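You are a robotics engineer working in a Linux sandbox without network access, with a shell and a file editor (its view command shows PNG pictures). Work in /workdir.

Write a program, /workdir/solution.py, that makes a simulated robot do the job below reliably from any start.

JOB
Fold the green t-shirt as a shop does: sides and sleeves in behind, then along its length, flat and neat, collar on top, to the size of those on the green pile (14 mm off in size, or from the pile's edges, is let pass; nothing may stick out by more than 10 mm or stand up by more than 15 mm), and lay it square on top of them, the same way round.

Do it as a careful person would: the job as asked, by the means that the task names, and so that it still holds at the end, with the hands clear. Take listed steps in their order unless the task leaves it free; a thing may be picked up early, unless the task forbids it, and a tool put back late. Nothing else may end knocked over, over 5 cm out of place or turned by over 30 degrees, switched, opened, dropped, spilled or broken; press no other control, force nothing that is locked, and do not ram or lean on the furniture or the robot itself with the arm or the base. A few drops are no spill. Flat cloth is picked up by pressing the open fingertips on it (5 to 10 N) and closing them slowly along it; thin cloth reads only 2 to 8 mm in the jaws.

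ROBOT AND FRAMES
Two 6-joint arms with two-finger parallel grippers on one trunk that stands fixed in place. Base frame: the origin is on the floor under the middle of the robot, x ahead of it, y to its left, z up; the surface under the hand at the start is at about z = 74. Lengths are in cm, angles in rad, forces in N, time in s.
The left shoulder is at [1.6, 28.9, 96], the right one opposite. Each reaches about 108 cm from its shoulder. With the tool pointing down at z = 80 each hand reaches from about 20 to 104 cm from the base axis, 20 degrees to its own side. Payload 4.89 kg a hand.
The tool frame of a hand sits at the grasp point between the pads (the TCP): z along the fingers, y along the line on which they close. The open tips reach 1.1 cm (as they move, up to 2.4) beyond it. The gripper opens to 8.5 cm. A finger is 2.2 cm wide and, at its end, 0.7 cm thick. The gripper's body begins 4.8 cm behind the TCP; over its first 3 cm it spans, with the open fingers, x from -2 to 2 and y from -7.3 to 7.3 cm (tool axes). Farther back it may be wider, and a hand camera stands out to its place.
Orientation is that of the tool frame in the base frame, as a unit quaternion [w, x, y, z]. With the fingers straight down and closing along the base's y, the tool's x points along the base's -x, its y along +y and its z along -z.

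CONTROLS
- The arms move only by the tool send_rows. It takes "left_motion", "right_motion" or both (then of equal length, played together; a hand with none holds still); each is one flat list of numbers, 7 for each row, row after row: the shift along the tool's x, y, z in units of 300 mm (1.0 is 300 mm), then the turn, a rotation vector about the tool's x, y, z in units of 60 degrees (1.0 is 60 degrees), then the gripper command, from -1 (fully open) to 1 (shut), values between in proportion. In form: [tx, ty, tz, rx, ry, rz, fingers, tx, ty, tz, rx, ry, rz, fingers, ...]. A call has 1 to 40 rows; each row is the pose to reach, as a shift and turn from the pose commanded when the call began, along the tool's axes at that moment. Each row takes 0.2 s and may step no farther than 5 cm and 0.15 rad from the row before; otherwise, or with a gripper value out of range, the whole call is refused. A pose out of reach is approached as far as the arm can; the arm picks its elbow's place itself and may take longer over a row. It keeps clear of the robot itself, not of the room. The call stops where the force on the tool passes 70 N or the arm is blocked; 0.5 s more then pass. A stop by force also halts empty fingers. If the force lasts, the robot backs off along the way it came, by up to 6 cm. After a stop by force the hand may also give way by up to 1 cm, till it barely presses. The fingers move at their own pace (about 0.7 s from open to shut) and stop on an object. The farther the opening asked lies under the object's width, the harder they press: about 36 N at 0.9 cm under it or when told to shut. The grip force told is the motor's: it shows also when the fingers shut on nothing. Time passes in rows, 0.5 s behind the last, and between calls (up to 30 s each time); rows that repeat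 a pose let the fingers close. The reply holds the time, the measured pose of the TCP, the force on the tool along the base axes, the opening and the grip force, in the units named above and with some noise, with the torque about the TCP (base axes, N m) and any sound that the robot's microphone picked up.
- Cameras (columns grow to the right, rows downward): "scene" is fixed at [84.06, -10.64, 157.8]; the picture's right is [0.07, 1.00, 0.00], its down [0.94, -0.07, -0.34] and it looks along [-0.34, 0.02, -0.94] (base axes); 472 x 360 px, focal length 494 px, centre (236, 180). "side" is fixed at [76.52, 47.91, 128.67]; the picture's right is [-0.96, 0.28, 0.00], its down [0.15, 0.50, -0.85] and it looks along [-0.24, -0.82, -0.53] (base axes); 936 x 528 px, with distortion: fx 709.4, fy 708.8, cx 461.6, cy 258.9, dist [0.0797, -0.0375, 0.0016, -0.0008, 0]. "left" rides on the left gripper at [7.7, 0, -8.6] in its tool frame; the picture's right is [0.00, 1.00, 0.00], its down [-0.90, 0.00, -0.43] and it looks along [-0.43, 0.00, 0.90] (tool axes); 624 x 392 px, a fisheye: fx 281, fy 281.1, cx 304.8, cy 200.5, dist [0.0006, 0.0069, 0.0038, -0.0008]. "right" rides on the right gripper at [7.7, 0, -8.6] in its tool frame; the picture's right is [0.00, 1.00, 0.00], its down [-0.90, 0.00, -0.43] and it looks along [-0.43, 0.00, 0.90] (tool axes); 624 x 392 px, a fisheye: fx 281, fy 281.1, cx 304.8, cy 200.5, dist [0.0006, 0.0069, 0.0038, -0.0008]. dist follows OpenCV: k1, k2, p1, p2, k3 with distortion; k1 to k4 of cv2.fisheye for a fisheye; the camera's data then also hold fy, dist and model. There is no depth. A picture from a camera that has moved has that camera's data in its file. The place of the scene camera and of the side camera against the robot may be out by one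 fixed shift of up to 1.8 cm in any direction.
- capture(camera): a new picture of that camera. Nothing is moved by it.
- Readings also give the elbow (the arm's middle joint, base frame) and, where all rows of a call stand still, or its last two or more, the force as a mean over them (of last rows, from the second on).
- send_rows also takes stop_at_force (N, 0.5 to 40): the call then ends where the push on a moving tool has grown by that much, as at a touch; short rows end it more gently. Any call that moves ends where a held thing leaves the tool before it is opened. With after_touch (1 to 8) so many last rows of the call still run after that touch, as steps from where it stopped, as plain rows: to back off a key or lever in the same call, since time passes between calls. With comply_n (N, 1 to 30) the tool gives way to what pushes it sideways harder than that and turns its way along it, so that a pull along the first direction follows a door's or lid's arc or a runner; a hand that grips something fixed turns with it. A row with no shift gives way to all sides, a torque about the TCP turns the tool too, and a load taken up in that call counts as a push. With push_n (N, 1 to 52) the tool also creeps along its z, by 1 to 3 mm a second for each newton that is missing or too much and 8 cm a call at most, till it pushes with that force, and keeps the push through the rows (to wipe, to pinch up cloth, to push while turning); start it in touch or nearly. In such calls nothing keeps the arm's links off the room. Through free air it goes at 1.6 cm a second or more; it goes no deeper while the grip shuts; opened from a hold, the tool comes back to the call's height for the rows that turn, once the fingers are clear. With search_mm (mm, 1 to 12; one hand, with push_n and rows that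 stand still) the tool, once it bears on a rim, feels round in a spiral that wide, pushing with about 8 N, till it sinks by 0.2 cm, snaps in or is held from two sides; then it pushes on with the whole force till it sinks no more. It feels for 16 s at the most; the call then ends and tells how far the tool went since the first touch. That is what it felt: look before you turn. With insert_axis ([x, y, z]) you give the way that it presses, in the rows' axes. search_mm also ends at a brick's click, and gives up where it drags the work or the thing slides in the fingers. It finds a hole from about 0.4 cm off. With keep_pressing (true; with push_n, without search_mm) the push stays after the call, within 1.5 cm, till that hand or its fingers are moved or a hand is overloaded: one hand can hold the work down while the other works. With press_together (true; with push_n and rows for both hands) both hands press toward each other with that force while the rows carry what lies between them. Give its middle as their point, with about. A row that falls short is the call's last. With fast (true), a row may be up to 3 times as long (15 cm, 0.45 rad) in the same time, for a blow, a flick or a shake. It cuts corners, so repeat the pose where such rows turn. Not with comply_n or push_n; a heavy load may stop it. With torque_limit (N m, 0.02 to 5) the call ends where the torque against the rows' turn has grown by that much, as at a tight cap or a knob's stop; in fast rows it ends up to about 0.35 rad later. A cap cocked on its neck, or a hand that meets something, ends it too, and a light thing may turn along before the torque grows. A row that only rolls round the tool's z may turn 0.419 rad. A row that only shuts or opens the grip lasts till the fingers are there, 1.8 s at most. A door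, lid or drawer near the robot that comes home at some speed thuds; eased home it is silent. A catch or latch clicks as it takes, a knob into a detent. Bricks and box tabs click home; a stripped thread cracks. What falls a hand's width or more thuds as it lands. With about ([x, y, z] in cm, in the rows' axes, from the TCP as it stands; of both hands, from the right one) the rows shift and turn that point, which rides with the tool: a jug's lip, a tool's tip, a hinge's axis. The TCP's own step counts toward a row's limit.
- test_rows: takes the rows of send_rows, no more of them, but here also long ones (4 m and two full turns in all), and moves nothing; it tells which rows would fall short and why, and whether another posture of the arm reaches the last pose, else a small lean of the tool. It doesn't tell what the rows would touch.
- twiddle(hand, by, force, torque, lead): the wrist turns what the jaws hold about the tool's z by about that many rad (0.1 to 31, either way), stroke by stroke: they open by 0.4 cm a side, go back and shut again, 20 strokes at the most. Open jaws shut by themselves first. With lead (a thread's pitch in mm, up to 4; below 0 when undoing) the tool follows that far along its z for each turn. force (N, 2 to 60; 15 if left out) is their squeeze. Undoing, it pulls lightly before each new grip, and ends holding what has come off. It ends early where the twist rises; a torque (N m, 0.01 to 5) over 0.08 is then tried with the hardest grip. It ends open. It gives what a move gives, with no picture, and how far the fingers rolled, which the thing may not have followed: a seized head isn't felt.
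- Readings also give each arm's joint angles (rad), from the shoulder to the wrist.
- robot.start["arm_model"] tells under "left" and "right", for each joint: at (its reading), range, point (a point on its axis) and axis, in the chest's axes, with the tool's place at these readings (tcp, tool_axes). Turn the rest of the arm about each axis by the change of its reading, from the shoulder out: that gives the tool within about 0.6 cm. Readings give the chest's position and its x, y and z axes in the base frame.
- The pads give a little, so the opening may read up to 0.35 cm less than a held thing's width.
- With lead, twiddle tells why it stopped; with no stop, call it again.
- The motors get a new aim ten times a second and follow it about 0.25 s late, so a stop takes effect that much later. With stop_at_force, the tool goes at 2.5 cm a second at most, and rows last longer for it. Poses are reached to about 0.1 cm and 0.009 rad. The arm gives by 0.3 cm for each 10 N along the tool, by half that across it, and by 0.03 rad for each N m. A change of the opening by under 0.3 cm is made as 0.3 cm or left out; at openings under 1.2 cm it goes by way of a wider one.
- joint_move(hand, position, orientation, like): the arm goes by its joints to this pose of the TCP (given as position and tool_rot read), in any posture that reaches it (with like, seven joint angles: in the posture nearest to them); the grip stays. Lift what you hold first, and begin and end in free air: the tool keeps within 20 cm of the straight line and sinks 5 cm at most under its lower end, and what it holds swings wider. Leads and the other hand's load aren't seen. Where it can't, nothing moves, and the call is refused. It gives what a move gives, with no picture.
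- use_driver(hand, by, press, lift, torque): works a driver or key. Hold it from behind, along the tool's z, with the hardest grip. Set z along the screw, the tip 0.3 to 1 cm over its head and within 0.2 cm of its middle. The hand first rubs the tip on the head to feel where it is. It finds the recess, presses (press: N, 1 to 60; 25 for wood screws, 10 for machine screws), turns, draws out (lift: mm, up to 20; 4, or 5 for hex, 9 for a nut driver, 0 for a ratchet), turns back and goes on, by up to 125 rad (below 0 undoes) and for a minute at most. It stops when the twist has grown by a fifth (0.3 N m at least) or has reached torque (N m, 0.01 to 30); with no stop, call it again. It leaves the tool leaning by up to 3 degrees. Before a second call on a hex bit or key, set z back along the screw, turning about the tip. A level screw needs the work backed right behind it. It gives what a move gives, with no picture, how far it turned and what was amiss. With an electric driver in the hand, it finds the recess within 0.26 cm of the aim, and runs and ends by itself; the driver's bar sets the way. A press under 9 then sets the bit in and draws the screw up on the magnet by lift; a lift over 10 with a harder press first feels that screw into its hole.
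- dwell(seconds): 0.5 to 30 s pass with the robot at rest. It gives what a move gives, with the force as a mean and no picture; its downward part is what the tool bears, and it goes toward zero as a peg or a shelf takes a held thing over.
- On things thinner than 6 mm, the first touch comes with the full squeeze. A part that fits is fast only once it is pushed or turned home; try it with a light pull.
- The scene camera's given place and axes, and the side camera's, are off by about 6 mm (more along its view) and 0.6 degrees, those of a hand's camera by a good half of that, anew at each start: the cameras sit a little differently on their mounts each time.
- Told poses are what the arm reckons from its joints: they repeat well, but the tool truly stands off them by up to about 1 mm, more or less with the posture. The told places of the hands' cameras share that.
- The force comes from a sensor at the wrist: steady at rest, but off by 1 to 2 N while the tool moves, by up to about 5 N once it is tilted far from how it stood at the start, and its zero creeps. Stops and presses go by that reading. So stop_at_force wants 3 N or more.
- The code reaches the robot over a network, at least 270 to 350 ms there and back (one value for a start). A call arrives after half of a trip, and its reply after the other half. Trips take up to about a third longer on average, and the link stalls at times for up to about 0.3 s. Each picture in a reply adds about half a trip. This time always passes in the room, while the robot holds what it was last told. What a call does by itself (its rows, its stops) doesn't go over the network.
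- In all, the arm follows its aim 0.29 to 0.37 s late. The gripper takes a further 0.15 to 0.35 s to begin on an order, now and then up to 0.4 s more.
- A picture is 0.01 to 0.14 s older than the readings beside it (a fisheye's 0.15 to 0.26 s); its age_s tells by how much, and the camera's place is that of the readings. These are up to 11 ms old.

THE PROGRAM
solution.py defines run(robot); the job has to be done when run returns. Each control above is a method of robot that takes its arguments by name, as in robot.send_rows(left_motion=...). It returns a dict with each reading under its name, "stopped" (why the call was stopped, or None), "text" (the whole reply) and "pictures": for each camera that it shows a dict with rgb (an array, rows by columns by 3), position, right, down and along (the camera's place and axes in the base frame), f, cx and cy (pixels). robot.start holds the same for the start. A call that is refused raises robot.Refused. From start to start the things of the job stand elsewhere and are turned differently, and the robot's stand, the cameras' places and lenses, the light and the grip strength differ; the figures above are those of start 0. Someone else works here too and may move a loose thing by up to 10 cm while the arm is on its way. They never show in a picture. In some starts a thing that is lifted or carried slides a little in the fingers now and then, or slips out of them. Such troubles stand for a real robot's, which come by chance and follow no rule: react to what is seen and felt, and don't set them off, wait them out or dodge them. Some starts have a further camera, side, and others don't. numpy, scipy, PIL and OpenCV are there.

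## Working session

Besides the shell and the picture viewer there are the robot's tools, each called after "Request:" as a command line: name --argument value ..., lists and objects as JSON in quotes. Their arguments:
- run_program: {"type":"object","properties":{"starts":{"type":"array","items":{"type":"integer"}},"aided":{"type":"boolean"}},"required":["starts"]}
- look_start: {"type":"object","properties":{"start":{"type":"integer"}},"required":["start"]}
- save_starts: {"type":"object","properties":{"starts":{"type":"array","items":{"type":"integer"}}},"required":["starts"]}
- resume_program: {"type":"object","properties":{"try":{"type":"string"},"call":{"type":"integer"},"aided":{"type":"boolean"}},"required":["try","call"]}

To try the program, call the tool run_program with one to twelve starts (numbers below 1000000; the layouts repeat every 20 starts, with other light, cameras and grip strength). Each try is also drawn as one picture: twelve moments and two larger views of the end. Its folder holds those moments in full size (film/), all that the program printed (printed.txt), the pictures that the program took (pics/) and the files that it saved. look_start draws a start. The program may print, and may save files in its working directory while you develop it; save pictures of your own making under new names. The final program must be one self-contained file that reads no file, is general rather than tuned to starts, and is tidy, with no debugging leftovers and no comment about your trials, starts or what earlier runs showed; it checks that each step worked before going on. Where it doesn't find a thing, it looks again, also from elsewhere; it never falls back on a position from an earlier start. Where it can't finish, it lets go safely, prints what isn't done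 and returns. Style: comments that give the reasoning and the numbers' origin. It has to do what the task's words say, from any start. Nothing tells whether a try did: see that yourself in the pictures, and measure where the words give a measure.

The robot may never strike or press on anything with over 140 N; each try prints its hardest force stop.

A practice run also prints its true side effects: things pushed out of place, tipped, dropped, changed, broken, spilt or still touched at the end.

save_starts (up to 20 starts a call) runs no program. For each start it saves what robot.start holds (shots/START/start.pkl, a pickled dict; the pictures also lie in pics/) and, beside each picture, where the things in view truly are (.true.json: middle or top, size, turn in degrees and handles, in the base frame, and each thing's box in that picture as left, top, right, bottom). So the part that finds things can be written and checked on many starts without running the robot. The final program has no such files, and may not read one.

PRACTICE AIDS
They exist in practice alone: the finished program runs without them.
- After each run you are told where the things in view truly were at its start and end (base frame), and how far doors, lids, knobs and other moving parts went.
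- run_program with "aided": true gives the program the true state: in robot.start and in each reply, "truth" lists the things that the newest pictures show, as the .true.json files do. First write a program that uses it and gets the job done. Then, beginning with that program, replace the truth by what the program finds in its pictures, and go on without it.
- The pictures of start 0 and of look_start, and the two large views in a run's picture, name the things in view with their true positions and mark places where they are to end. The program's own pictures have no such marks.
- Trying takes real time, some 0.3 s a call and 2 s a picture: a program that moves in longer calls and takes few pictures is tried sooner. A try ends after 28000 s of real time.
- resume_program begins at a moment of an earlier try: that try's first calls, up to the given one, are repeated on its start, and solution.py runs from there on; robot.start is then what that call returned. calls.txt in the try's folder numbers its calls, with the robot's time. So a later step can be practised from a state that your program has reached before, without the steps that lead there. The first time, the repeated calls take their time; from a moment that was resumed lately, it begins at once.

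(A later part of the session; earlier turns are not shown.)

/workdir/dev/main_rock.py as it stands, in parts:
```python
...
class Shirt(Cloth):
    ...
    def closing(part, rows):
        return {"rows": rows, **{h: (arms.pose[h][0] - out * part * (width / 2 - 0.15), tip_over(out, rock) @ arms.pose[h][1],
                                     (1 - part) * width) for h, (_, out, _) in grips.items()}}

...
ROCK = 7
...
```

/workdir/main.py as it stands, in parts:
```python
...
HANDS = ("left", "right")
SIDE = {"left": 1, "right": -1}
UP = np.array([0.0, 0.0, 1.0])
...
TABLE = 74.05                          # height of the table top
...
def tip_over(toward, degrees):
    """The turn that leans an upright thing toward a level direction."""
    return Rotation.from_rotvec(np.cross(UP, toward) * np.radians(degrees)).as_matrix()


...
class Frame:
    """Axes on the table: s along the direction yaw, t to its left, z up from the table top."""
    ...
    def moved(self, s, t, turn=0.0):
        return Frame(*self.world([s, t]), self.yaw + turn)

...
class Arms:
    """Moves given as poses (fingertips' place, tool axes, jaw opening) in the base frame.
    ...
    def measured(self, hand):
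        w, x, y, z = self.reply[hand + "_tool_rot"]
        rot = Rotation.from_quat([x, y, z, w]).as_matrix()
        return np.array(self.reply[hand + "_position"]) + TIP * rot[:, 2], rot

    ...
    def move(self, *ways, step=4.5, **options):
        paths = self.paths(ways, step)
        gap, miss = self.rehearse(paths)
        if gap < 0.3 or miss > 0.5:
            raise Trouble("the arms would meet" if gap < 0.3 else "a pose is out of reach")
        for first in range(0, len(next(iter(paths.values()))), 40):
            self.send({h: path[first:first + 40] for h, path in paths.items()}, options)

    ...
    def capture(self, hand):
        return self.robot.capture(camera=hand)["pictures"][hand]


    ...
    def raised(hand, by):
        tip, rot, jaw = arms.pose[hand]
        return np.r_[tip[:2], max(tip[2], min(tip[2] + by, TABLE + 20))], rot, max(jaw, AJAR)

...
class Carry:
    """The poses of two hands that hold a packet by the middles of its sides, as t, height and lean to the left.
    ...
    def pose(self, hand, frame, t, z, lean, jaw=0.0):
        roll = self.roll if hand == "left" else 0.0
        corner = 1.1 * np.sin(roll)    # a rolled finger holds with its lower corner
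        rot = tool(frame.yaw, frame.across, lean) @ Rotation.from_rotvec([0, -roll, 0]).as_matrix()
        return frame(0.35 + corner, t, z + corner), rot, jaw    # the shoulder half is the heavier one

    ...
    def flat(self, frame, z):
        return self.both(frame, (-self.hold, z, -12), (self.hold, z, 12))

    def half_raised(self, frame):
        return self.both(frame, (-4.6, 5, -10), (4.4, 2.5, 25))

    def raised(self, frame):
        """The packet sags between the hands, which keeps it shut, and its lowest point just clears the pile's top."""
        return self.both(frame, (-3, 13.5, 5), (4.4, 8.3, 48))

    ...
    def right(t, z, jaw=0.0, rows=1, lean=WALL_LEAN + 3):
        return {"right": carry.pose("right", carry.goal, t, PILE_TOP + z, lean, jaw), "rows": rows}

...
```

```bash
cd /workdir && ls runs | tail -15 && ls runs/126_start173 runs/126_start173/pics runs/126_start173/film && sed -n 85,130p runs/126_start173/calls.txt | cut -c1-260; cat dev/seq.py; cat dev/mkr2.py; cat dev/mk.sh
```

```text
123_start152
124_start140
125_start157
126_start160
126_start162
126_start163
126_start164
126_start166
126_start168
126_start170
126_start172
126_start173
126_start175
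126_start178
126_start180
runs/126_start173:
calls.txt
film
film.png
pics
printed.txt
solution.py

runs/126_start173/film:
00_0s.png
01_21s.png
02_40s.png
03_58s.png
04_78s.png
05_101s.png
06_123s.png
07_147s.png
08_174s.png
09_207s.png
10_246s.png
11_277s.png

runs/126_start173/pics:
000_left.json
000_left.png
000_right.json
000_right.png
000_scene.json
000_scene.png
000_side.json
000_side.png
004_right.json
004_right.png
007_right.json
007_right.png
011_right.json
011_right.png
015_right.json
015_right.png
019_right.json
019_right.png
023_left.json
023_left.png
024_right.json
024_right.png
037_right.json
037_right.png
041_left.json
041_left.png
042_right.json
042_right.png
054_right.json
054_right.png
058_right.json
058_right.png
059_left.json
059_left.png
071_right.json
071_right.png
076_left.json
076_left.png
087_right.json
087_right.png
116_right.json
116_right.png
119_right.json
119_right.png
124_right.json
124_right.png
125_left.json
125_left.png
132_right.json
132_right.png
140_right.json
140_right.png
168_right.json
168_right.png
85 178.6 s send_rows
86 180.7 s send_rows
87 181.8 s send_rows
88 183.2 s send_rows
89 184.9 s send_rows
90 186.2 s send_rows
91 186.5 s capture
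92 189.4 s send_rows
93 190.8 s send_rows
94 191.1 s capture
95 194.7 s send_rows
96 197.2 s send_rows
97 198.5 s send_rows
98 198.8 s capture
99 199.3 s capture
100 201.1 s send_rows
101 203.6 s send_rows
102 206.5 s send_rows
103 209.4 s send_rows
104 213.0 s send_rows
105 213.3 s capture
106 216.4 s send_rows
107 219.7 s send_rows
108 222.4 s send_rows
109 225.8 s send_rows
110 228.9 s send_rows
111 230.3 s send_rows
112 230.6 s capture
113 232.5 s send_rows
114 234.7 s send_rows
115 235.8 s send_rows
116 237.9 s send_rows
117 239.0 s send_rows
118 241.2 s send_rows
119 242.3 s send_rows
120 244.4 s send_rows
121 245.5 s send_rows
122 247.7 s send_rows
123 248.8 s send_rows
124 250.9 s send_rows
125 252.0 s send_rows
126 254.1 s send_rows
127 255.3 s send_rows
128 257.4 s send_rows
129 258.6 s send_rows
130 260.8 s send_rows
# seq.py px cols rundir:from-to ... : top views of a run's pictures (both hands), robot's x up
import sys; sys.path.insert(0,'/workdir/dev')
from an import *
px=int(sys.argv[1]); n=int(sys.argv[2]); ims=[]
for a in sys.argv[3:]:
    R,rg=a.split(':'); D=sorted(glob.glob('/workdir/runs/'+R))[0]; lo,hi=map(int,rg.split('-')); st=D.split('start')[1]
    for f in sorted(glob.glob(D+'/pics/*right.png')):
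        k=int(os.path.basename(f)[:3])
        if not lo<=k<=hi: continue
        c=loadpic(f); c['jaw']=8.5
        for q in ('position',)+CAMERA_AXES: c[q]=np.array(c[q])
        h=c['position'][2]-TABLE
        if h<30: continue
        down=c['along'][2]<-.99
        im=draw(c,Frame(*(c['position'][:2]+([0,0] if down else [11.25,0])),0),h-33 if down else .3,px,f'{st} #{k}',H=12 if down else 23); ims.append(im)
while len(ims)%n: ims.append(ims[0]*0)
cv2.imwrite('/workdir/dev/s.png',np.vstack([np.hstack(ims[i:i+n]) for i in range(0,len(ims),n)])[:,:,::-1])
# mkr2.py rundir call tail...: solution.py = main + CAM, PACK (last packet seen up to that call), PILE (seen or true), SHIRT0 + tails
import sys; sys.path.insert(0,'/workdir/dev')
from an import *
D='/workdir/runs/'+sys.argv[1]; call=int(sys.argv[2]); st=int(D.split('start')[1]); e=cal(D)
caps=[int(l.split()[0]) for l in open(D+'/calls.txt') if 'capture' in l]
ns=sorted(int(os.path.basename(f)[:3]) for f in glob.glob(D+'/pics/*.png') if not os.path.basename(f).startswith('000'))
at=dict(zip(ns,caps)); pile=truth(st); pk=(0,0,0,0,0); sh=(0,0,0)
for c in pics(D):
    if at[c['n']]>call or c['along'][2]>-0.99: continue
    raw=c['position'][2]-TABLE-33; c=corrected(c,e); o=c['position'][:2]
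    z=min((LOOSE,CREASED,PILE_TOP-0.75,PILE_TOP+CREASED),key=lambda z:abs(z-raw))
    V=TopView([c],o,(24,24),z); m=V.patch(o); r=collar_ahead(Frame(*V.xy[m].mean(0),np.radians(cv2.minAreaRect(V.xy[m].astype(np.float32))[2])),V.xy[V.print&m])
    if abs(z-3.2)<.1: pile=fit(V.rim(m),FOLDED,r)[0]
    else: p=Packet(V,m,r); pk=(*p.frame.origin[:2],p.frame.yaw,p.width,p.length)
f=lambda v:', '.join('%.4f'%x for x in v)
s=open('/workdir/main.py').read()+f'''
CAM = np.array([{f(e)}])
class Known:
    def __init__(s, x, y, yaw, width=0, length=0): s.frame, s.width, s.length = Frame(x, y, yaw), width, length
    def has_moved(s, *a, **k): return False
PACK = Known({f(pk)}); PILE = Known({f((*pile.origin[:2],pile.yaw))})
'''
for t in sys.argv[3:]: s+=open(f'/workdir/dev/tail_{t}.py').read()
open('/workdir/solution.py','w').write(s); print(f(pk), 'captures at calls', caps)
#!/bin/bash
# mk.sh tail...: solution.py = main.py + dev tails
cd /workdir; cat main.py > solution.py; for t in "$@"; do cat dev/tail_$t.py >> solution.py; done
```

```bash
cd /workdir && cat > dev/t30.py <<'E'
import cv2, numpy as np, sys
D='/workdir/runs/'+sys.argv[1]+'/'
ims=[cv2.resize(cv2.imread(D+f),(780,490)) for f in sys.argv[2:]]
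for im,f in zip(ims,sys.argv[2:]): cv2.putText(im,f,(5,20),0,.6,(255,255,255),2)
while len(ims)%2: ims.append(ims[0]*0)
cv2.imwrite('/workdir/dev/s.png',np.vstack([np.hstack(ims[i:i+2]) for i in range(0,len(ims),2)]))
E
python3 dev/t30.py 126_start173 pics/116_right.png pics/125_left.png pics/132_right.png film/09_207s.png pics/140_right.png film/10_246s.png; cat runs/126_start173/printed.txt; cat dev/an.py
```

```text
The shirt measures 17.9 x 18.3 cm; its edges lie -0.4 to +1.7 cm beyond the pile's.
The shirt does not lie folded and square on the pile: it sticks out by 1.7 cm, and its size is off
# an.py run [px] [cols]: replays the calibration, measures every straight-down view; draws first packet | patted | laid | final
import sys,glob,json,re,os,pickle; sys.path.insert(0,'/workdir'); sys.path.insert(0,'/workdir/dev')
import main as M
from main import *
from lib import loadpic
def truth(st):
    A=sum((json.load(open(f))['things'] for f in glob.glob(f'/workdir/shots/{st%20}/pics/*.true.json')),[])
    T=max((t for t in A if t['name'].startswith('folded')),key=lambda t:t['centre'][2]); return Frame(*T['centre'][:2],np.radians(T['yaw']+90))
def pics(D):
    out=[]
    for f in sorted(glob.glob(D+'/pics/*right.png')):
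        c=loadpic(f); c['n']=int(os.path.basename(f).split('_')[0]); c['jaw']=8.5
        for k in ('position',)+CAMERA_AXES: c[k]=np.array(c[k])
        if c['n']: out.append(c)
    return out
def cal(D):
    st=int(D.split('start')[1]); f=f'/workdir/dev/cal/{st}.pkl'
    if os.path.exists(f): return pickle.load(open(f,'rb'))
    P=iter(pics(D)); A=type('A',(),{})(); A.camera_error={'right':np.zeros(6)}
    old=M.look_from; M.look_from=lambda *a:next(P)
    sh,pile,_=M.survey(A); M.look_from=old
    os.makedirs('/workdir/dev/cal',exist_ok=True); pickle.dump(A.camera_error['right'],open(f,'wb')); return A.camera_error['right']
def draw(c,tf,z,px,txt,H=11.5):
    g=np.linspace(H,-H,px); S,Tt=np.meshgrid(g,g,indexing='ij'); u,v,_=project(c,np.dstack([tf.world(np.dstack([S,Tt])),np.full(S.shape,TABLE+z)]))
    im=cv2.remap(c['rgb'],u,v,cv2.INTER_CUBIC).astype(float); im=np.clip(im*200/np.percentile(im[...,1],90),0,255); im=(255*(im/255)**0.7).astype(np.uint8)
    P=lambda p:np.round((H-np.array(p)[:,::-1])*px/2/H).astype(np.int32)
    for k,col in ((0,(255,255,0)),(1,(255,0,0))): cv2.polylines(im,[P([(a*(8.9+k),b*(8.15+k)) for a,b in((1,1),(1,-1),(-1,-1),(-1,1))])],True,col)
    cv2.putText(im,txt,(3,12),0,0.42,(0,0,255),1); return im
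def one(a):
    D,px=a; st=int(D.split('start')[1]); tf=truth(st); e=cal(D); L=[]; ims={}
    for c in pics(D):
        if c['along'][2]>-0.99: continue
        c=corrected(c,e); h=c['position'][2]-TABLE-33; o=c['position'][:2]
        z=min((LOOSE,CREASED,PILE_TOP-0.75,PILE_TOP+CREASED),key=lambda z:abs(z-h)) if 0 else None
        raw=loadpic(glob.glob(D+'/pics/%03d_right.png'%c['n'])[0])['position'][2]-TABLE-33
        z=min((LOOSE,CREASED,PILE_TOP-0.75,PILE_TOP+CREASED),key=lambda z:abs(z-raw))
        try:
            V=TopView([c],o,(24,24),z); m=V.patch(o); r=collar_ahead(Frame(*V.xy[m].mean(0),np.radians(cv2.minAreaRect(V.xy[m].astype(np.float32))[2])),V.xy[V.print&m])
        except Trouble: continue
        if abs(z-3.2)<.1:
            f=fit(V.rim(m),FOLDED,r)[0]; L.append('pile err %+.1f %+.1f %+.1f'%(*tf.local(f.origin),np.degrees(wrap(f.yaw-tf.yaw)))); continue
        p=Packet(V,m,r)
        if z<3:
            q=p.st; L.append('%d:%.1fx%.1f(%.1f)d%.1f'%(c['n'],p.length,p.width,np.ptp(np.percentile(q[:,1],[.1,99.9])),np.ptp(p.collar_tips())))
            ims.setdefault('a' if z==LOOSE else 'b',draw(c,p.frame,z,px,'%d #%d'%(st,c['n'])))
        else:
            lo,hi=np.percentile(tf.local(V.xy[m]),[.1,99.9],axis=0); t='C%+.1f F%+.1f L%+.1f R%+.1f %+.0f'%(hi[0]-8.9,-lo[0]-8.9,hi[1]-8.15,-lo[1]-8.15,np.degrees(wrap(p.frame.yaw-tf.yaw)))
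            L.append(t); ims['d' if 'c' in ims else 'c']=draw(c,tf,z,px,'%d '%st+t)
    return '%d '%st+' | '.join(L),ims
if __name__=='__main__':
    import multiprocessing as mp
    px=int(sys.argv[2]) if len(sys.argv)>2 else 300; n=int(sys.argv[3]) if len(sys.argv)>3 else 5; keys=sys.argv[4] if len(sys.argv)>4 else 'd'; ims=[]
    Ds=sorted(sum((glob.glob('/workdir/runs/'+r+'*') for r in sys.argv[1].split(',')),[]))
    for t,I in mp.Pool().imap(one,[(D,px) for D in Ds]):
        print(t); ims+=[I.get(k,np.zeros((px,px,3),np.uint8)) for k in keys]
    n=min(n,len(ims))
    while len(ims)%n: ims.append(ims[0]*0)
    cv2.imwrite('/workdir/dev/s.png',np.vstack([np.hstack(ims[i:i+n]) for i in range(0,len(ims),n)])[:,:,::-1])
```

View /workdir/dev/s.png

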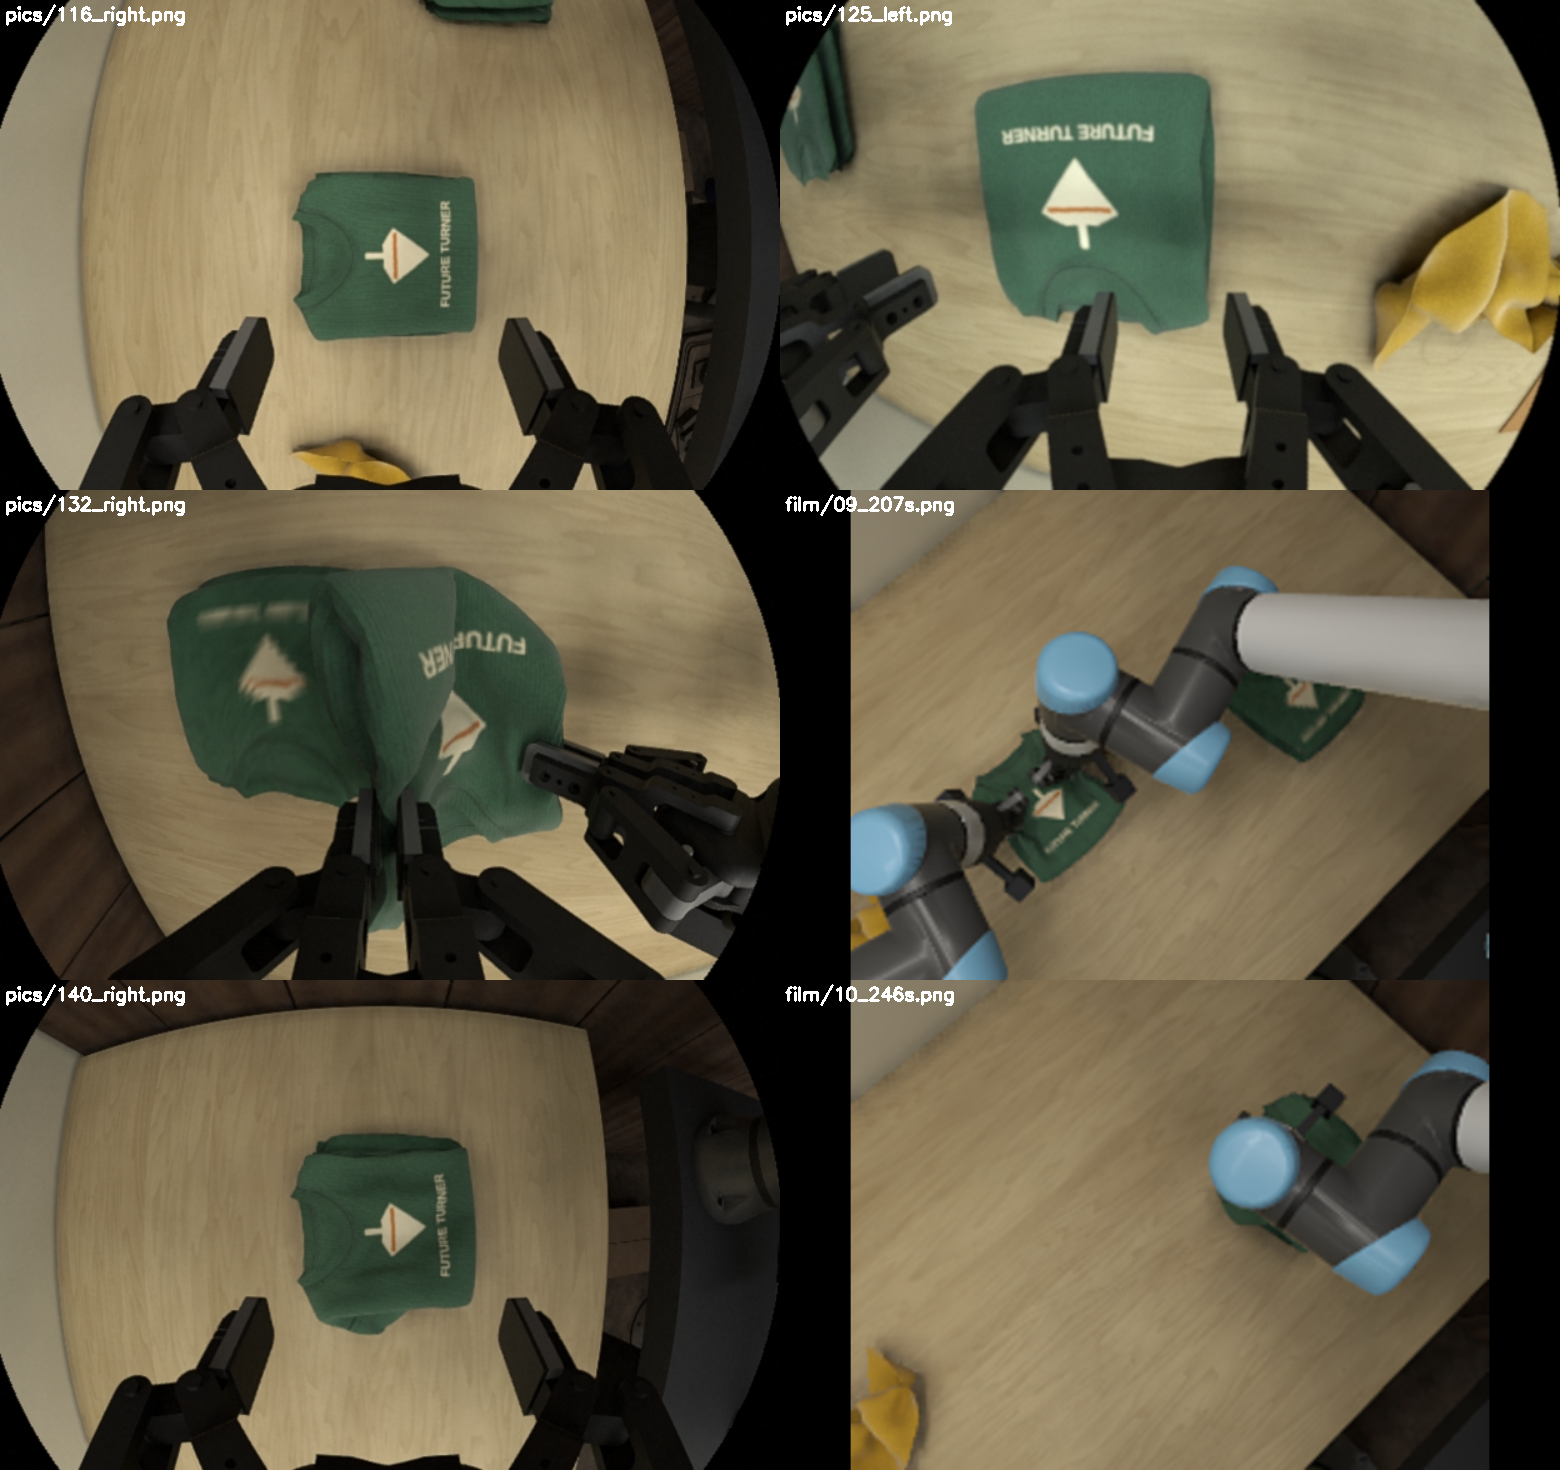

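```bash
cd /workdir && cat runs/126_start173/pics/132_right.json; cat > dev/t31.py <<'E'
import cv2, numpy as np, sys, glob, json
ims=[]
for D in sorted(sum((glob.glob('/workdir/runs/'+r) for r in sys.argv[1:]),[])):
    for f in sorted(glob.glob(D+'/pics/*right.json')):
        c=json.load(open(f)); h=c['position'][2]-74.05
        n=int(f.split('/')[-1][:3])
        if n>100 and 21.5<h<27 and not glob.glob(D+'/pics/%03d_left.png'%(n+1)) and not glob.glob(D+'/pics/%03d_left.png'%(n-1)):
            im=cv2.imread(f[:-4]+'png')[30:360,110:520].astype(float); im=np.clip(im*200/np.percentile(im[...,1],90),0,255); im=(255*(im/255)**.7).astype(np.uint8)
            cv2.putText(im,D.split('/')[-1]+' %d'%n,(5,20),0,.6,(0,0,255),2); ims.append(im)
while len(ims)%4: ims.append(ims[0]*0)
cv2.imwrite('/workdir/dev/s.png',np.vstack([np.hstack(ims[i:i+4]) for i in range(0,len(ims),4)]))
E
python3 dev/t31.py '126_*' 106_start131; cat dev/tail_log.py; ls dev/tail_*
```

```text
{"position": [45.35, -23.5, 98.6], "right": [-0.0556, 0.9947, -0.0866], "down": [0.9007, 0.0874, 0.4256], "along": [0.431, -0.0544, -0.9008], "f": 281.0, "cx": 304.8, "cy": 200.5, "fy": 281.1, "dist": [0.0006, 0.0069, 0.0038, -0.0008], "model": "fisheye", "age_s": 0.22}dev/tail_c.py
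dev/tail_d.py
dev/tail_e.py
dev/tail_l.py
dev/tail_m.py
dev/tail_p.py
dev/tail_q.py
dev/tail_r.py
dev/tail_s.py
dev/tail_s2.py
dev/tail_truth.py
dev/tail_v.py
dev/tail_x.pycat: dev/tail_log.py: No such file or directory
```

View /workdir/dev/s.png

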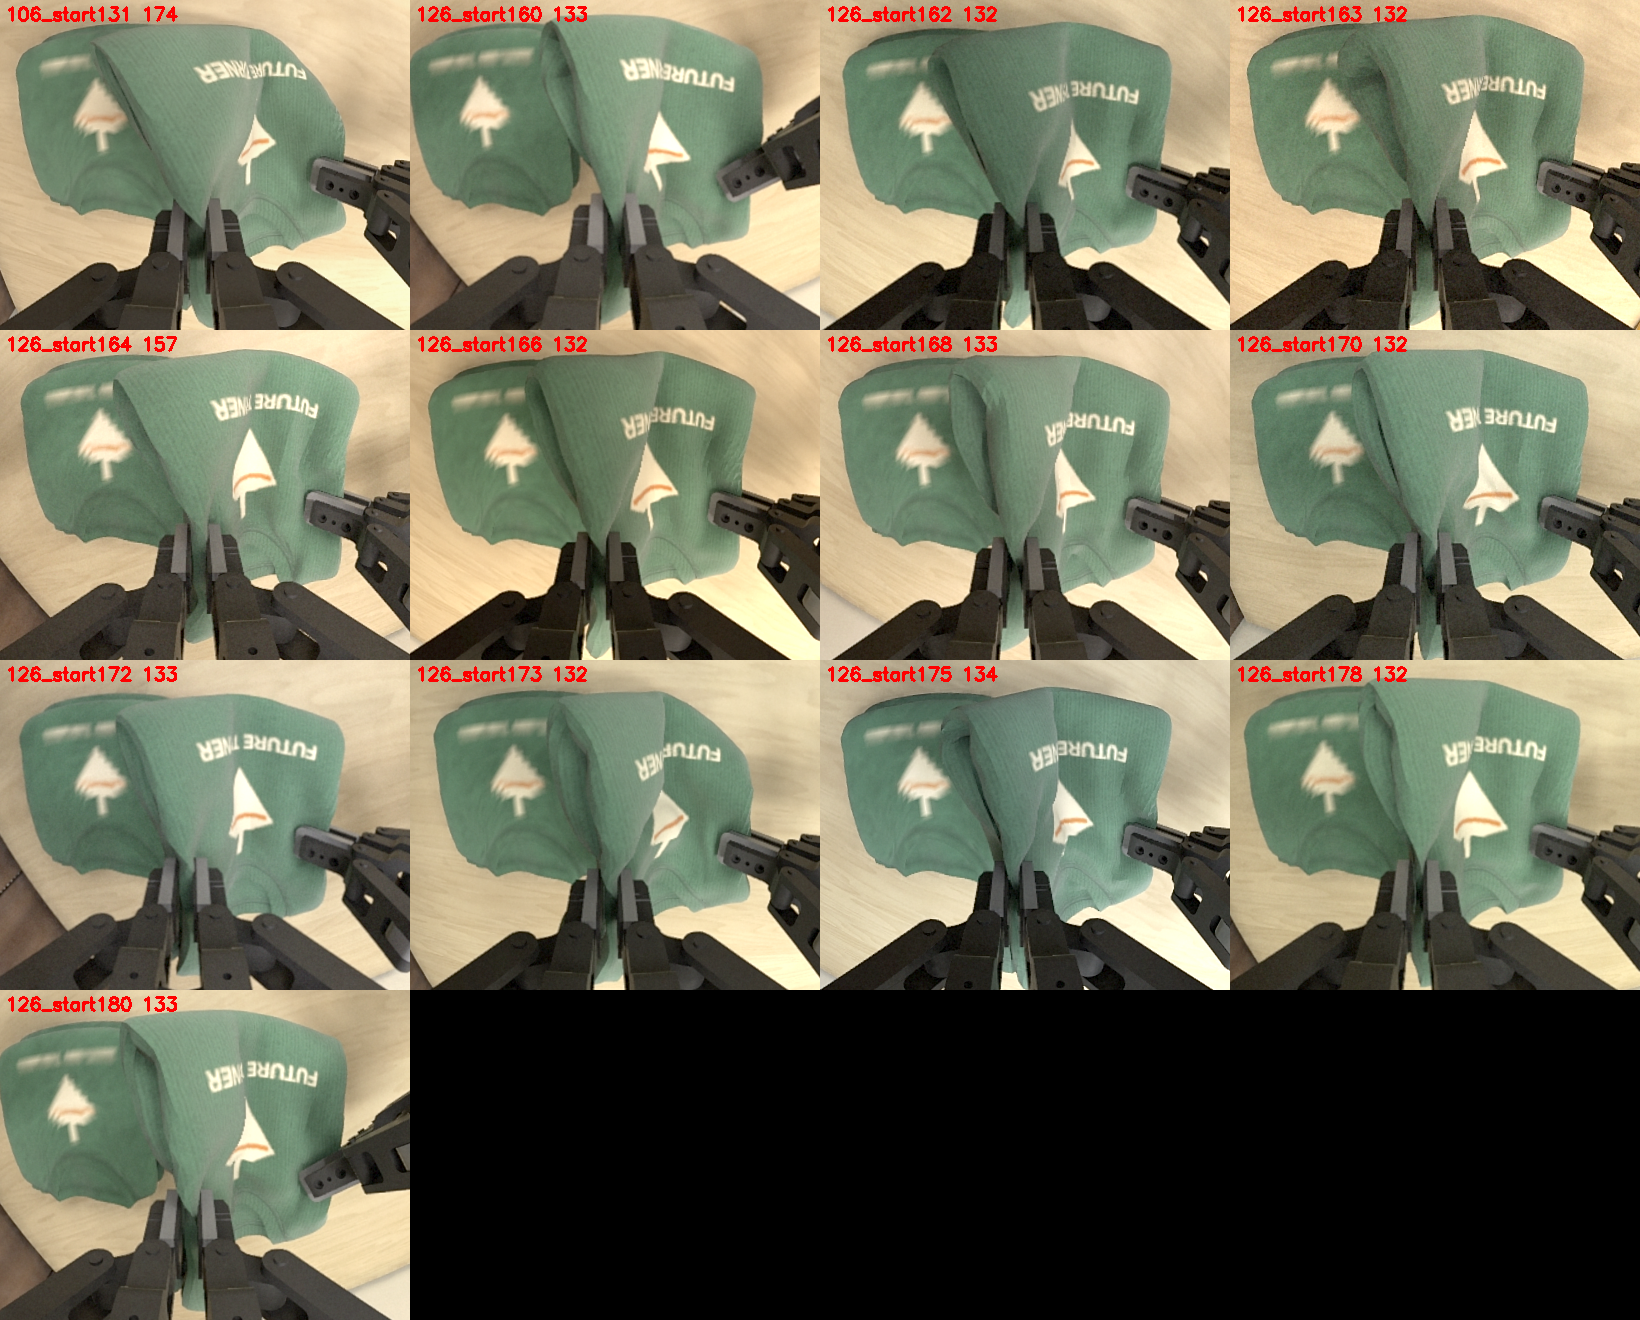

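```bash
cd /workdir; grep -n capture runs/106_start131/calls.txt | tail -12; ls runs/106_start131/pics | grep png | tail -14; cat dev/tail_x.py | head -40; cat dev/tail_l.py | head -40; cat dev/fake.py | head -60
```

```text
89:89 200.5 s capture
101:101 233.4 s capture
126:126 274.3 s capture
129:129 279.2 s capture
133:133 287.5 s capture
134:134 287.9 s capture
140:140 302.6 s capture
147:147 320.5 s capture
172:172 361.2 s capture
183:183 378.1 s capture
194:194 394.9 s capture
205:205 411.9 s capture
097_right.png
101_right.png
115_right.png
130_right.png
158_right.png
161_right.png
166_right.png
167_left.png
174_right.png
182_right.png
209_right.png
221_right.png
233_right.png
244_right.png

# ---- dev helpers
def tips(arms, tag=""):
    r = arms.robot.capture(camera="scene")
    for t in r.get("truth", []):
        if t["name"] == "green t-shirt":
            c = t["own_corners"]; print("   ", tag, "tips", c[2], c[3], "hem", c[0], c[1], "top %.2f" % (t["top_z"] - TABLE), flush=True); break
def slab(arms, tag=""):
    r = arms.robot.capture(camera="right"); seen = set()
    for t in r.get("truth", []):
        if t["name"].startswith("folded") and t["centre"][2] > 76 and not seen: seen.add(1); print("   ", tag, "slab", t["centre"], t.get("yaw_deg", t.get("yaw")), arms.reply["right_wrist_force"], flush=True)
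def side(arms):
    try: arms.robot.capture(camera="side")
    except Exception: pass
def graze(arms, x, y, yaw, hand="right", dist=22, z=1.6):
    R = tool(yaw, -unit(yaw), 48); p = np.array([x, y, TABLE + z]) - unit(yaw) * (dist - 12)
    o = HANDS[hand == "left"]
    arms.travel({o: resting(o), hand: (p + 10 * UP, R, 8.5)}); arms.move({hand: (p, R, 8.5)}, {hand: (p, R, 8.5), "rows": 2}); arms.picture(hand); arms.move({hand: (p + 10 * UP, R, 8.5)})

_ch = check_held
def check_held(arms, hands):
    print("jaws", [arms.opening(h) for h in hands], [round(arms.measured(h)[0][2] - TABLE, 2) for h in hands]); _ch(arms, hands)
def run(robot):
    arms = Arms(robot); arms.camera_error["right"] = CAM
    tip, rot = arms.measured("right"); eye = tip - TIP * rot[:, 2] + rot @ CAMERA
    strip = see_shirt(arms, Frame(eye[0] + 11.25 + 18, eye[1], np.pi), PILE.frame)
    p = see_packet(arms, fold_length(arms, strip), LOOSE); print("%.1f x %.1f" % (p.length, p.width), p.collar_tips())
# a robot with a make-believe world: follows rows by IK, draws flat polygons; the steps are assumed to work
import sys,pickle,json,time,glob; sys.path.insert(0,'/workdir')
import solution as M, numpy as np, cv2
from solution import *
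class Fake:
    class Refused(Exception): pass
    def __init__(s,start):
        s.start=pickle.load(open(f'/workdir/shots/{start}/start.pkl','rb'))
        T=sum((json.load(open(f))['things'] for f in sorted(glob.glob(f'/workdir/shots/{start}/pics/*.true.json'))),[])
        sh=[t for t in T if t['name']=='green t-shirt'][0]; oc=np.array(sh['own_corners']); o=(oc[0]+oc[1])/2; d=np.array(sh['neck'])-o
        p=max((t for t in T if t['name'].startswith('folded')),key=lambda t:t['centre'][2]); s.pile=Frame(*p['centre'][:2],np.radians(p['yaw']+90))
        du=[t for t in T if t['name']=='duster'][0]; s.duster=cv2.convexHull(np.array(du['corners']+du['own_corners'],np.float32)[:,:2].copy())[:,0]
        s.shirt=(Frame(*o[:2],np.arctan2(d[1],d[0])),SHIRT,0.2,(24,0))
        s.M={h:ArmModel(s.start['arm_model'][h],np.array([0,0,96.])) for h in HANDS}
        s.q={h:s.M[h].home.copy() for h in HANDS}; s.pose={h:s.M[h].forward(s.q[h])[:2] for h in HANDS}; s.jaw={h:8.5 for h in HANDS}; s.t=0; s.worst=[99,99,99,0]; s.n=0
        s.cam=s.start['pictures']['right']; s.start.update(s.reply())
    def reply(s):
        r={'stopped':None,'text':'','time_s':s.t}
        for h in HANDS:
            p,R=s.pose[h]; x,y,z,w=Rotation.from_matrix(R).as_quat()
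            q=list(s.q[h]); q.insert(2,0.)
            r.update({h+'_position':list(p-TIP*R[:,2]),h+'_tool_rot':[w,x,y,z],h+'_width':max(0.75,s.jaw[h]),h+'_wrist_force':[0,0,0],h+'_finger_force':0,h+'_joint angles':q})
        return r
    def send_rows(s,**k):
        rows={h:np.reshape(k[h+'_motion'],(-1,7)) for h in HANDS if h+'_motion' in k}; p0=dict(s.pose); s.n+=1
        for r in rows.values():
            assert 1<=len(r)<=40; r0=np.vstack([np.zeros(7),r]); assert np.linalg.norm(np.diff(r0[:,:3],axis=0),axis=1).max()*30<=5,'step'
            Q=Rotation.from_rotvec(r0[:,3:6]*np.pi/3); assert (Q[:-1].inv()*Q[1:]).magnitude().max()<=0.15,'turn'
        for i in range(len(next(iter(rows.values())))):
            e=0
            for h,r in rows.items():
                p,R=p0[h]; R1=R@Rotation.from_rotvec(r[i,3:6]*np.pi/3).as_matrix(); p1=p-TIP*R[:,2]+R@r[i,:3]*30+TIP*R1[:,2]
                s.pose[h]=(p1,R1); s.jaw[h]=(1-r[i,6])*4.25; s.q[h],err=s.M[h].solve(p1,R1,s.q[h]); e=max(e,err)
            a,b=[s.M[h].balls(s.q[h],s.jaw[h]) for h in HANDS]; A=np.vstack([a,b]); big=A[A[:,3]>2]; far=A[A[:,0]>15]
            s.worst=[min(s.worst[0],(cdist(a[:,:3],b[:,:3])-a[:,3:]-b[:,3]).min()),min(s.worst[1],(big[:,2]-big[:,3]).min()-TABLE),min(s.worst[2],(far[:,1]-far[:,3]).min()),max(s.worst[3],e)]; s.t+=.2
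            s.note(far,e)
        s.t+=0.9
        return s.reply()
    def note(s,far,e):
        f=sys._getframe(); names=[]
        while f: names.append(f.f_code.co_name); f=f.f_back
        nm=[n for n in names if n in ('lay_down','carry_to_pile','pat','stroke_collar','see_folded','survey','withdraw','see_shirt','turn_over','fold_side','fold_length','repick')]
        ext=s.pile.world(np.array([(a*8.9,b*8.15) for a in(1,-1) for b in(1,-1)]))[:,1].min()
        s.ext=ext; k=nm[0] if nm else '?'; s.out=getattr(s,'out',{}); s.out[k]=max(s.out.get(k,-99),ext-(far[:,1]-far[:,3]).min())
    def capture(s,camera):
        if camera=='side': return {}
        p,R=s.pose[camera]; c=dict(s.cam); c['position']=p-TIP*R[:,2]+R@CAMERA
        for k,v in zip(CAMERA_AXES,([0,1,0],[-.903,0,-.43],[-.43,0,.903])): c[k]=R@v
        H,W=c['rgb'].shape[:2]; u,v=np.meshgrid(np.arange(W),np.arange(H)); x,y=(u-c['cx'])/c['f'],(v-c['cy'])/c['fy']; r=np.hypot(x,y)+1e-9; a=r
        for _ in range(4): a=r/np.polyval(list(c['dist'])[::-1]+[1],a**2)
        d=(np.sin(a)*x/r)[...,None]*c['right']+(np.sin(a)*y/r)[...,None]*c['down']+np.cos(a)[...,None]*c['along']
        im=np.zeros((H,W,3),np.uint8); im[:]=(205,180,140); sq=np.array([(2,2),(2,-2),(-2,-2),(-2,2)]); fr,poly,z,mark=s.shirt
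        L=[(s.duster,1.5,(220,190,60)),(s.pile.world(FOLDED),3.2,(85,120,85)),(s.pile.world(sq+[-2.8,0]),3.2,(230,220,200)),(fr.world(poly),z,(85,120,85))]
        if mark: L.append((fr.world(sq+mark),z,(230,220,200)))
        for P,z,col in L:
            xy=c['position'][:2]+d[...,:2]*((TABLE+z-c['position'][2])/np.minimum(d[...,2:],-1e-3))
            m=np.zeros((2400,2400),np.uint8); cv2.fillPoly(m,[np.round((np.asarray(P)+[0,60])*20).astype(np.int32)],1); m=cv2.erode(m,np.ones((5,5)))
            im[cv2.remap(m,(xy[...,0]*20).astype(np.float32),((xy[...,1]+60)*20).astype(np.float32),cv2.INTER_NEAREST)>0]=col
        c['rgb']=im; return {'pictures':{camera:c}}
def hook(name,after):
```

```bash
cd /workdir && cat > dev/tail_g.py <<'E'

def tell(arms, tag, pics=()):
    r = arms.reply
    print(tag, "jaws", [r[h + "_width"] for h in HANDS], "z", [round(arms.measured(h)[0][2] - TABLE, 2) for h in HANDS],
          "F", [r[h + "_wrist_force"] for h in HANDS], "grip", [r[h + "_finger_force"] for h in HANDS], flush=True)
    for c in pics:
        try: arms.robot.capture(camera=c)
        except Exception: pass
def setup(robot):
    arms = Arms(robot)
    l, r = (arms.measured(h)[0] for h in HANDS); d = (l - r)[:2]; mid = (l + r) / 2
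    start = Frame(mid[0], mid[1], np.arctan2(d[1], d[0]) - np.pi / 2).moved(-0.35, 0)
    carry = Carry.__new__(Carry); carry.hold, carry.roll, carry.short = np.linalg.norm(d) / 2 - 2.1, 0.0, 0
    print(start, carry.hold)
    return arms, start, carry
def run(robot):
    arms, start, carry = setup(robot)
    outward = {h: SIDE[h] * start.across for h in HANDS}
    grips = {h: (tip, outward[h], rot) for h, (tip, rot, _) in carry.flat(start, 0).items()}; width, force, top = 4.2, 6, 0.7
    def above(z):
        return {h: (place + out * width / 2 + z * UP, rot, width) for h, (place, out, rot) in grips.items()}
    arms.move(above(top + 0.2), step=3)
    arms.move({**above(top + 0.2), "rows": 7}, push_n=force); tell(arms, "touch", ["left"])
    shut = {h: (arms.pose[h][0] - out * (width / 2 - 0.15), arms.pose[h][1], 0.0) for h, (_, out, _) in grips.items()}
    arms.move({**shut, "rows": 8}, {**shut, "rows": 2}, push_n=force); tell(arms, "shut", ["left", "right"])
    arms.move(carry.half_raised(start), step=1.5); tell(arms, "half", ["left", "right"])
    arms.move(carry.raised(start), step=1.5); tell(arms, "raised", ["left", "right", "side"])
E
dev/mk.sh g; python3 -c "import solution"
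```

```text
(no output)
```

Request:
resume_program --try "126_start173" --call 99

```text
start 173: the program ran to its end; ended at 214 s after 13 calls; force stops 0; side effects: fair tee is still touched; picture: runs/127_start173/film.png
truly, at the start (base frame, cm): green t-shirt middle [72.9, -3.8, 74.2], its own corners (two of the hem, then the upper outer ends) [[53.3, 7.7, 74.2], [56.2, -19.1, 74.4], [83.8, -23.6, 74.3], [79.4, 17.9, 74.3]], the middle of its top edge [88.9, -2.1, 74.2], 100% lying open; folded green t-shirt middle [53.1, -33.1, 77.0], turned -86.0 degrees; folded green t-shirt middle [52.9, -32.7, 75.0], turned -89.0 degrees; duster middle [66.2, 33.0, 75.8], its own corners [[63.7, 44.2, 74.5], [65.5, 34.5, 74.1], [75.1, 24.5, 74.8], [60.1, 35.9, 74.3]], 25% lying open
truly, at the end (base frame, cm): green t-shirt middle [64.0, 1.4, 82.1], its own corners (two of the hem, then the upper outer ends) [[71.5, 0.6, 75.8], [70.5, -1.2, 84.9], [66.3, 1.8, 77.7], [69.0, 1.7, 76.0]], the middle of its top edge [72.5, 2.1, 82.3], 19% lying open; duster middle [66.2, 33.0, 75.8], its own corners [[63.7, 44.2, 74.5], [65.5, 34.5, 74.1], [75.1, 24.5, 74.8], [60.1, 35.9, 74.3]], 25% lying open; folded green t-shirt middle [53.1, -33.1, 77.0], turned -86.0 degrees; folded green t-shirt middle [52.9, -32.7, 75.0], turned -89.0 degrees
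(64.53, 2.03, 0.9 deg) 5.173590027321849
touch jaws [4.24, 4.16] z [np.float64(0.32), np.float64(0.28)] F [[-1.4, 1.0, 5.5], [-1.4, -1.1, 4.9]] grip [1.3, 0.2]
shut jaws [0.56, 0.68] z [np.float64(0.71), np.float64(0.66)] F [[0.6, 2.1, 6.0], [0.5, -2.1, 5.4]] grip [5.5, 12.3]
half jaws [0.52, 0.64] z [np.float64(2.53), np.float64(4.95)] F [[0.7, 0.3, -1.3], [-0.4, -0.5, 0.0]] grip [3.0, 11.5]
raised jaws [0.48, 0.64] z [np.float64(8.3), np.float64(13.41)] F [[1.2, 0.0, -1.2], [-0.3, -0.5, 0.1]] grip [3.5, 11.7]
```

```bash
cd /workdir && cp dev/main_126.py solution.py; ls runs/127_start173/pics | grep png; cat > dev/t32.py <<'E'
import cv2, numpy as np, sys, glob
ims=[]
for R in sys.argv[2:]:
  for f in sorted(glob.glob('/workdir/runs/'+R+'/pics/*.png')):
    b=f.split('/')[-1]
    if b.startswith('000') or 'scene' in b: continue
    im=cv2.imread(f)
    im=im[40:370,100:520] if 'side' not in b else im[100:430,250:670]
    im=im.astype(float); im=np.clip(im*200/np.percentile(im[...,1],90),0,255); im=(255*(im/255)**.7).astype(np.uint8)
    cv2.putText(im,R[:3]+' '+b,(5,20),0,.6,(0,0,255),2); ims.append(im)
n=int(sys.argv[1])
while len(ims)%n: ims.append(ims[0]*0)
cv2.imwrite('/workdir/dev/s.png',np.vstack([np.hstack(ims[i:i+n]) for i in range(0,len(ims),n)]))
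E
python3 dev/t32.py 4 127_start173
```

```text
126_left.png
129_left.png
132_left.png
133_right.png
135_left.png
136_right.png
138_left.png
139_right.png
140_side.png
```

View /workdir/dev/s.png

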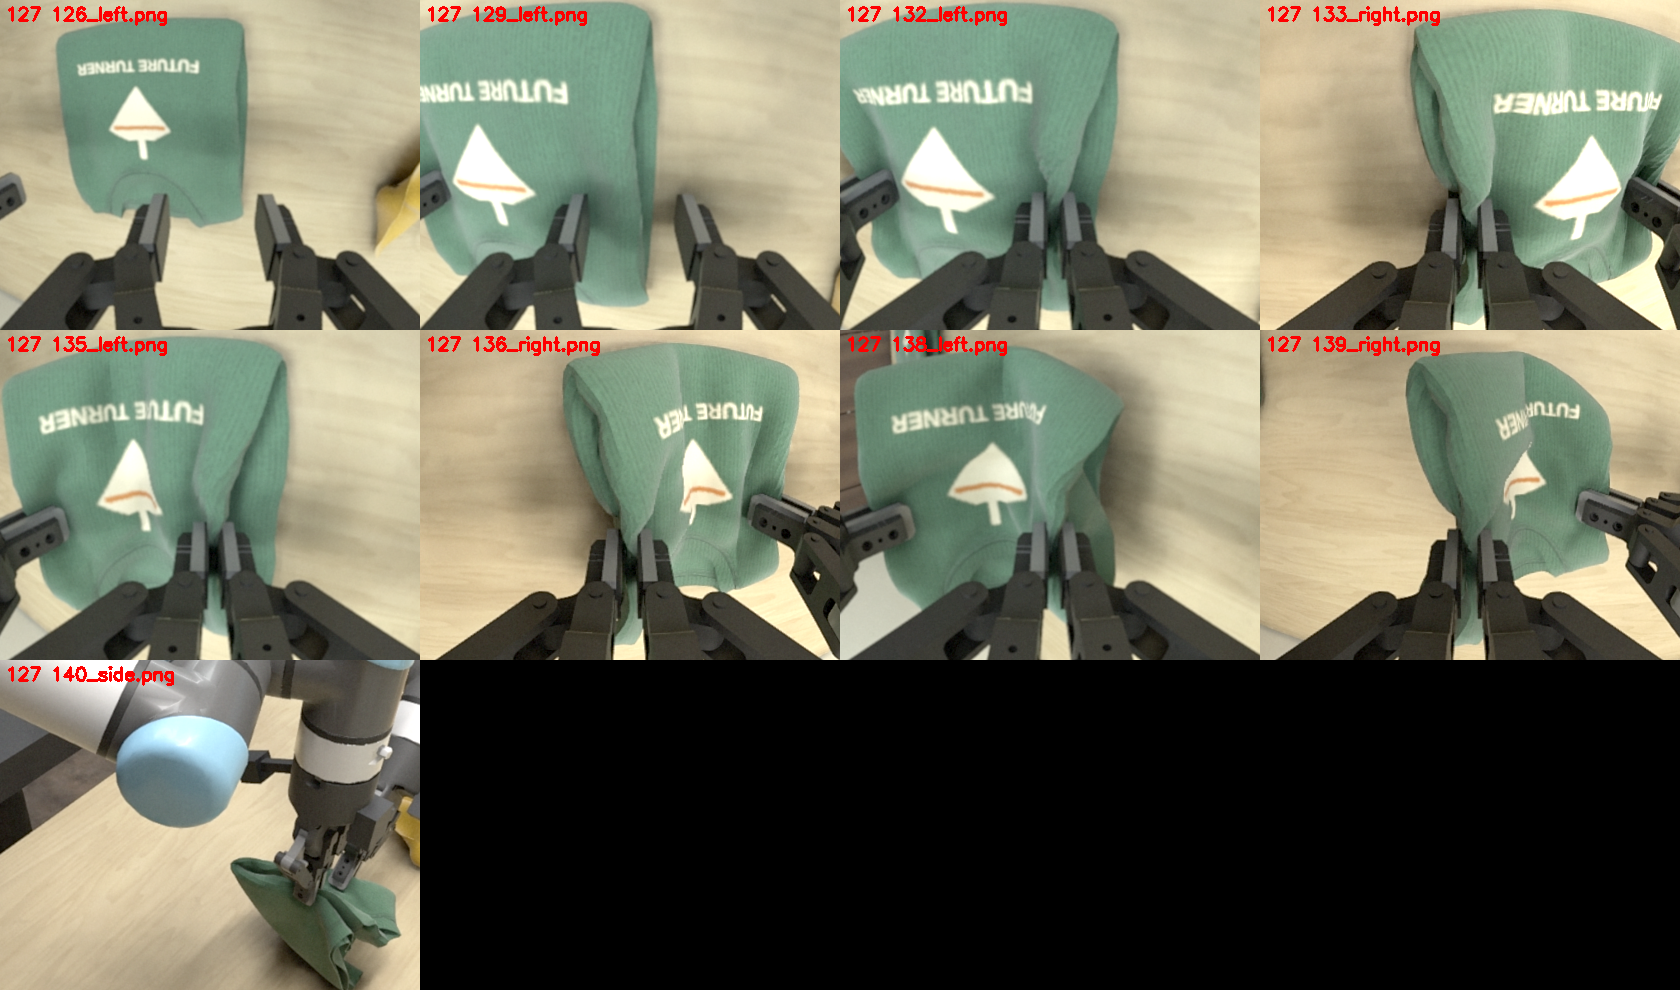

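```bash
cd /workdir
python3 - <<'E'
s=open('dev/tail_g.py').read()
a=s.index("    shut = {h"); b=s.index("    arms.move(carry.half_raised")
s=s[:a]+'''    def closing(f):
        return {h: (arms.pose[h][0] - out * f * (width / 2 - 0.15), tip_over(out, ROCK * f ** 2) @ arms.pose[h][1], (1 - f) * width)
                for h, (_, out, _) in grips.items()}
    arms.move(*(closing(f) for f in np.arange(1, 9) / 8), {**closing(1), "rows": 2}, push_n=force); tell(arms, "shut", ["left", "right"])
'''+s[b:]
s=s.replace('tell(arms, "touch", ["left"])','tell(arms, "touch")').replace('tell(arms, "half", ["left", "right"])','tell(arms, "half", ["left"])').replace('["left", "right", "side"]','["right"]').replace("round(arms.measured(h)[0][2] - TABLE, 2)","round(float(arms.measured(h)[0][2] - TABLE), 2)")
open('dev/tail_g.py','w').write("\nROCK = 16\n"+s)
E
dev/mk.sh g; python3 -c "import solution"
```

```text
(no output)
```

Request:
resume_program --try "126_start173" --call 99

```text
start 173: the program ran to its end; ended at 212 s after 9 calls; force stops 0; side effects: fair tee is still touched; picture: runs/128_start173/film.png
truly, at the start (base frame, cm): green t-shirt middle [72.9, -3.8, 74.2], its own corners (two of the hem, then the upper outer ends) [[53.3, 7.7, 74.2], [56.2, -19.1, 74.4], [83.8, -23.6, 74.3], [79.4, 17.9, 74.3]], the middle of its top edge [88.9, -2.1, 74.2], 100% lying open; folded green t-shirt middle [53.1, -33.1, 77.0], turned -86.0 degrees; folded green t-shirt middle [52.9, -32.7, 75.0], turned -89.0 degrees; duster middle [66.2, 33.0, 75.8], its own corners [[63.7, 44.2, 74.5], [65.5, 34.5, 74.1], [75.1, 24.5, 74.8], [60.1, 35.9, 74.3]], 25% lying open
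truly, at the end (base frame, cm): green t-shirt middle [63.9, 1.4, 82.3], its own corners (two of the hem, then the upper outer ends) [[70.8, 0.2, 77.0], [70.5, -1.0, 84.9], [66.1, 1.9, 77.9], [68.3, 1.5, 75.7]], the middle of its top edge [72.5, 1.9, 82.2], 19% lying open; duster middle [66.2, 33.0, 75.8], its own corners [[63.7, 44.2, 74.5], [65.5, 34.5, 74.1], [75.1, 24.5, 74.8], [60.1, 35.9, 74.3]], 25% lying open; folded green t-shirt middle [53.1, -33.1, 77.0], turned -86.0 degrees; folded green t-shirt middle [52.9, -32.7, 75.0], turned -89.0 degrees
(64.53, 2.03, 0.9 deg) 5.163591398989212
touch jaws [4.24, 4.16] z [0.34, 0.29] F [[-0.8, 1.1, 4.7], [-1.1, -1.1, 4.9]] grip [0.1, 0.2]
shut jaws [0.4, 0.72] z [0.66, 0.57] F [[1.2, 1.1, 5.1], [0.0, -1.5, 3.7]] grip [30.3, 10.8]
half jaws [0.36, 0.68] z [2.55, 5.07] F [[0.5, 0.3, -0.8], [-0.6, -0.4, -0.2]] grip [30.7, 10.4]
raised jaws [0.36, 0.68] z [8.35, 13.5] F [[0.8, 0.8, -0.9], [-0.3, -0.6, 0.3]] grip [30.5, 9.8]
```

```bash
cd /workdir; cp dev/main_126.py solution.py; python3 dev/t32.py 4 128_start173
```

```text
(no output)
```

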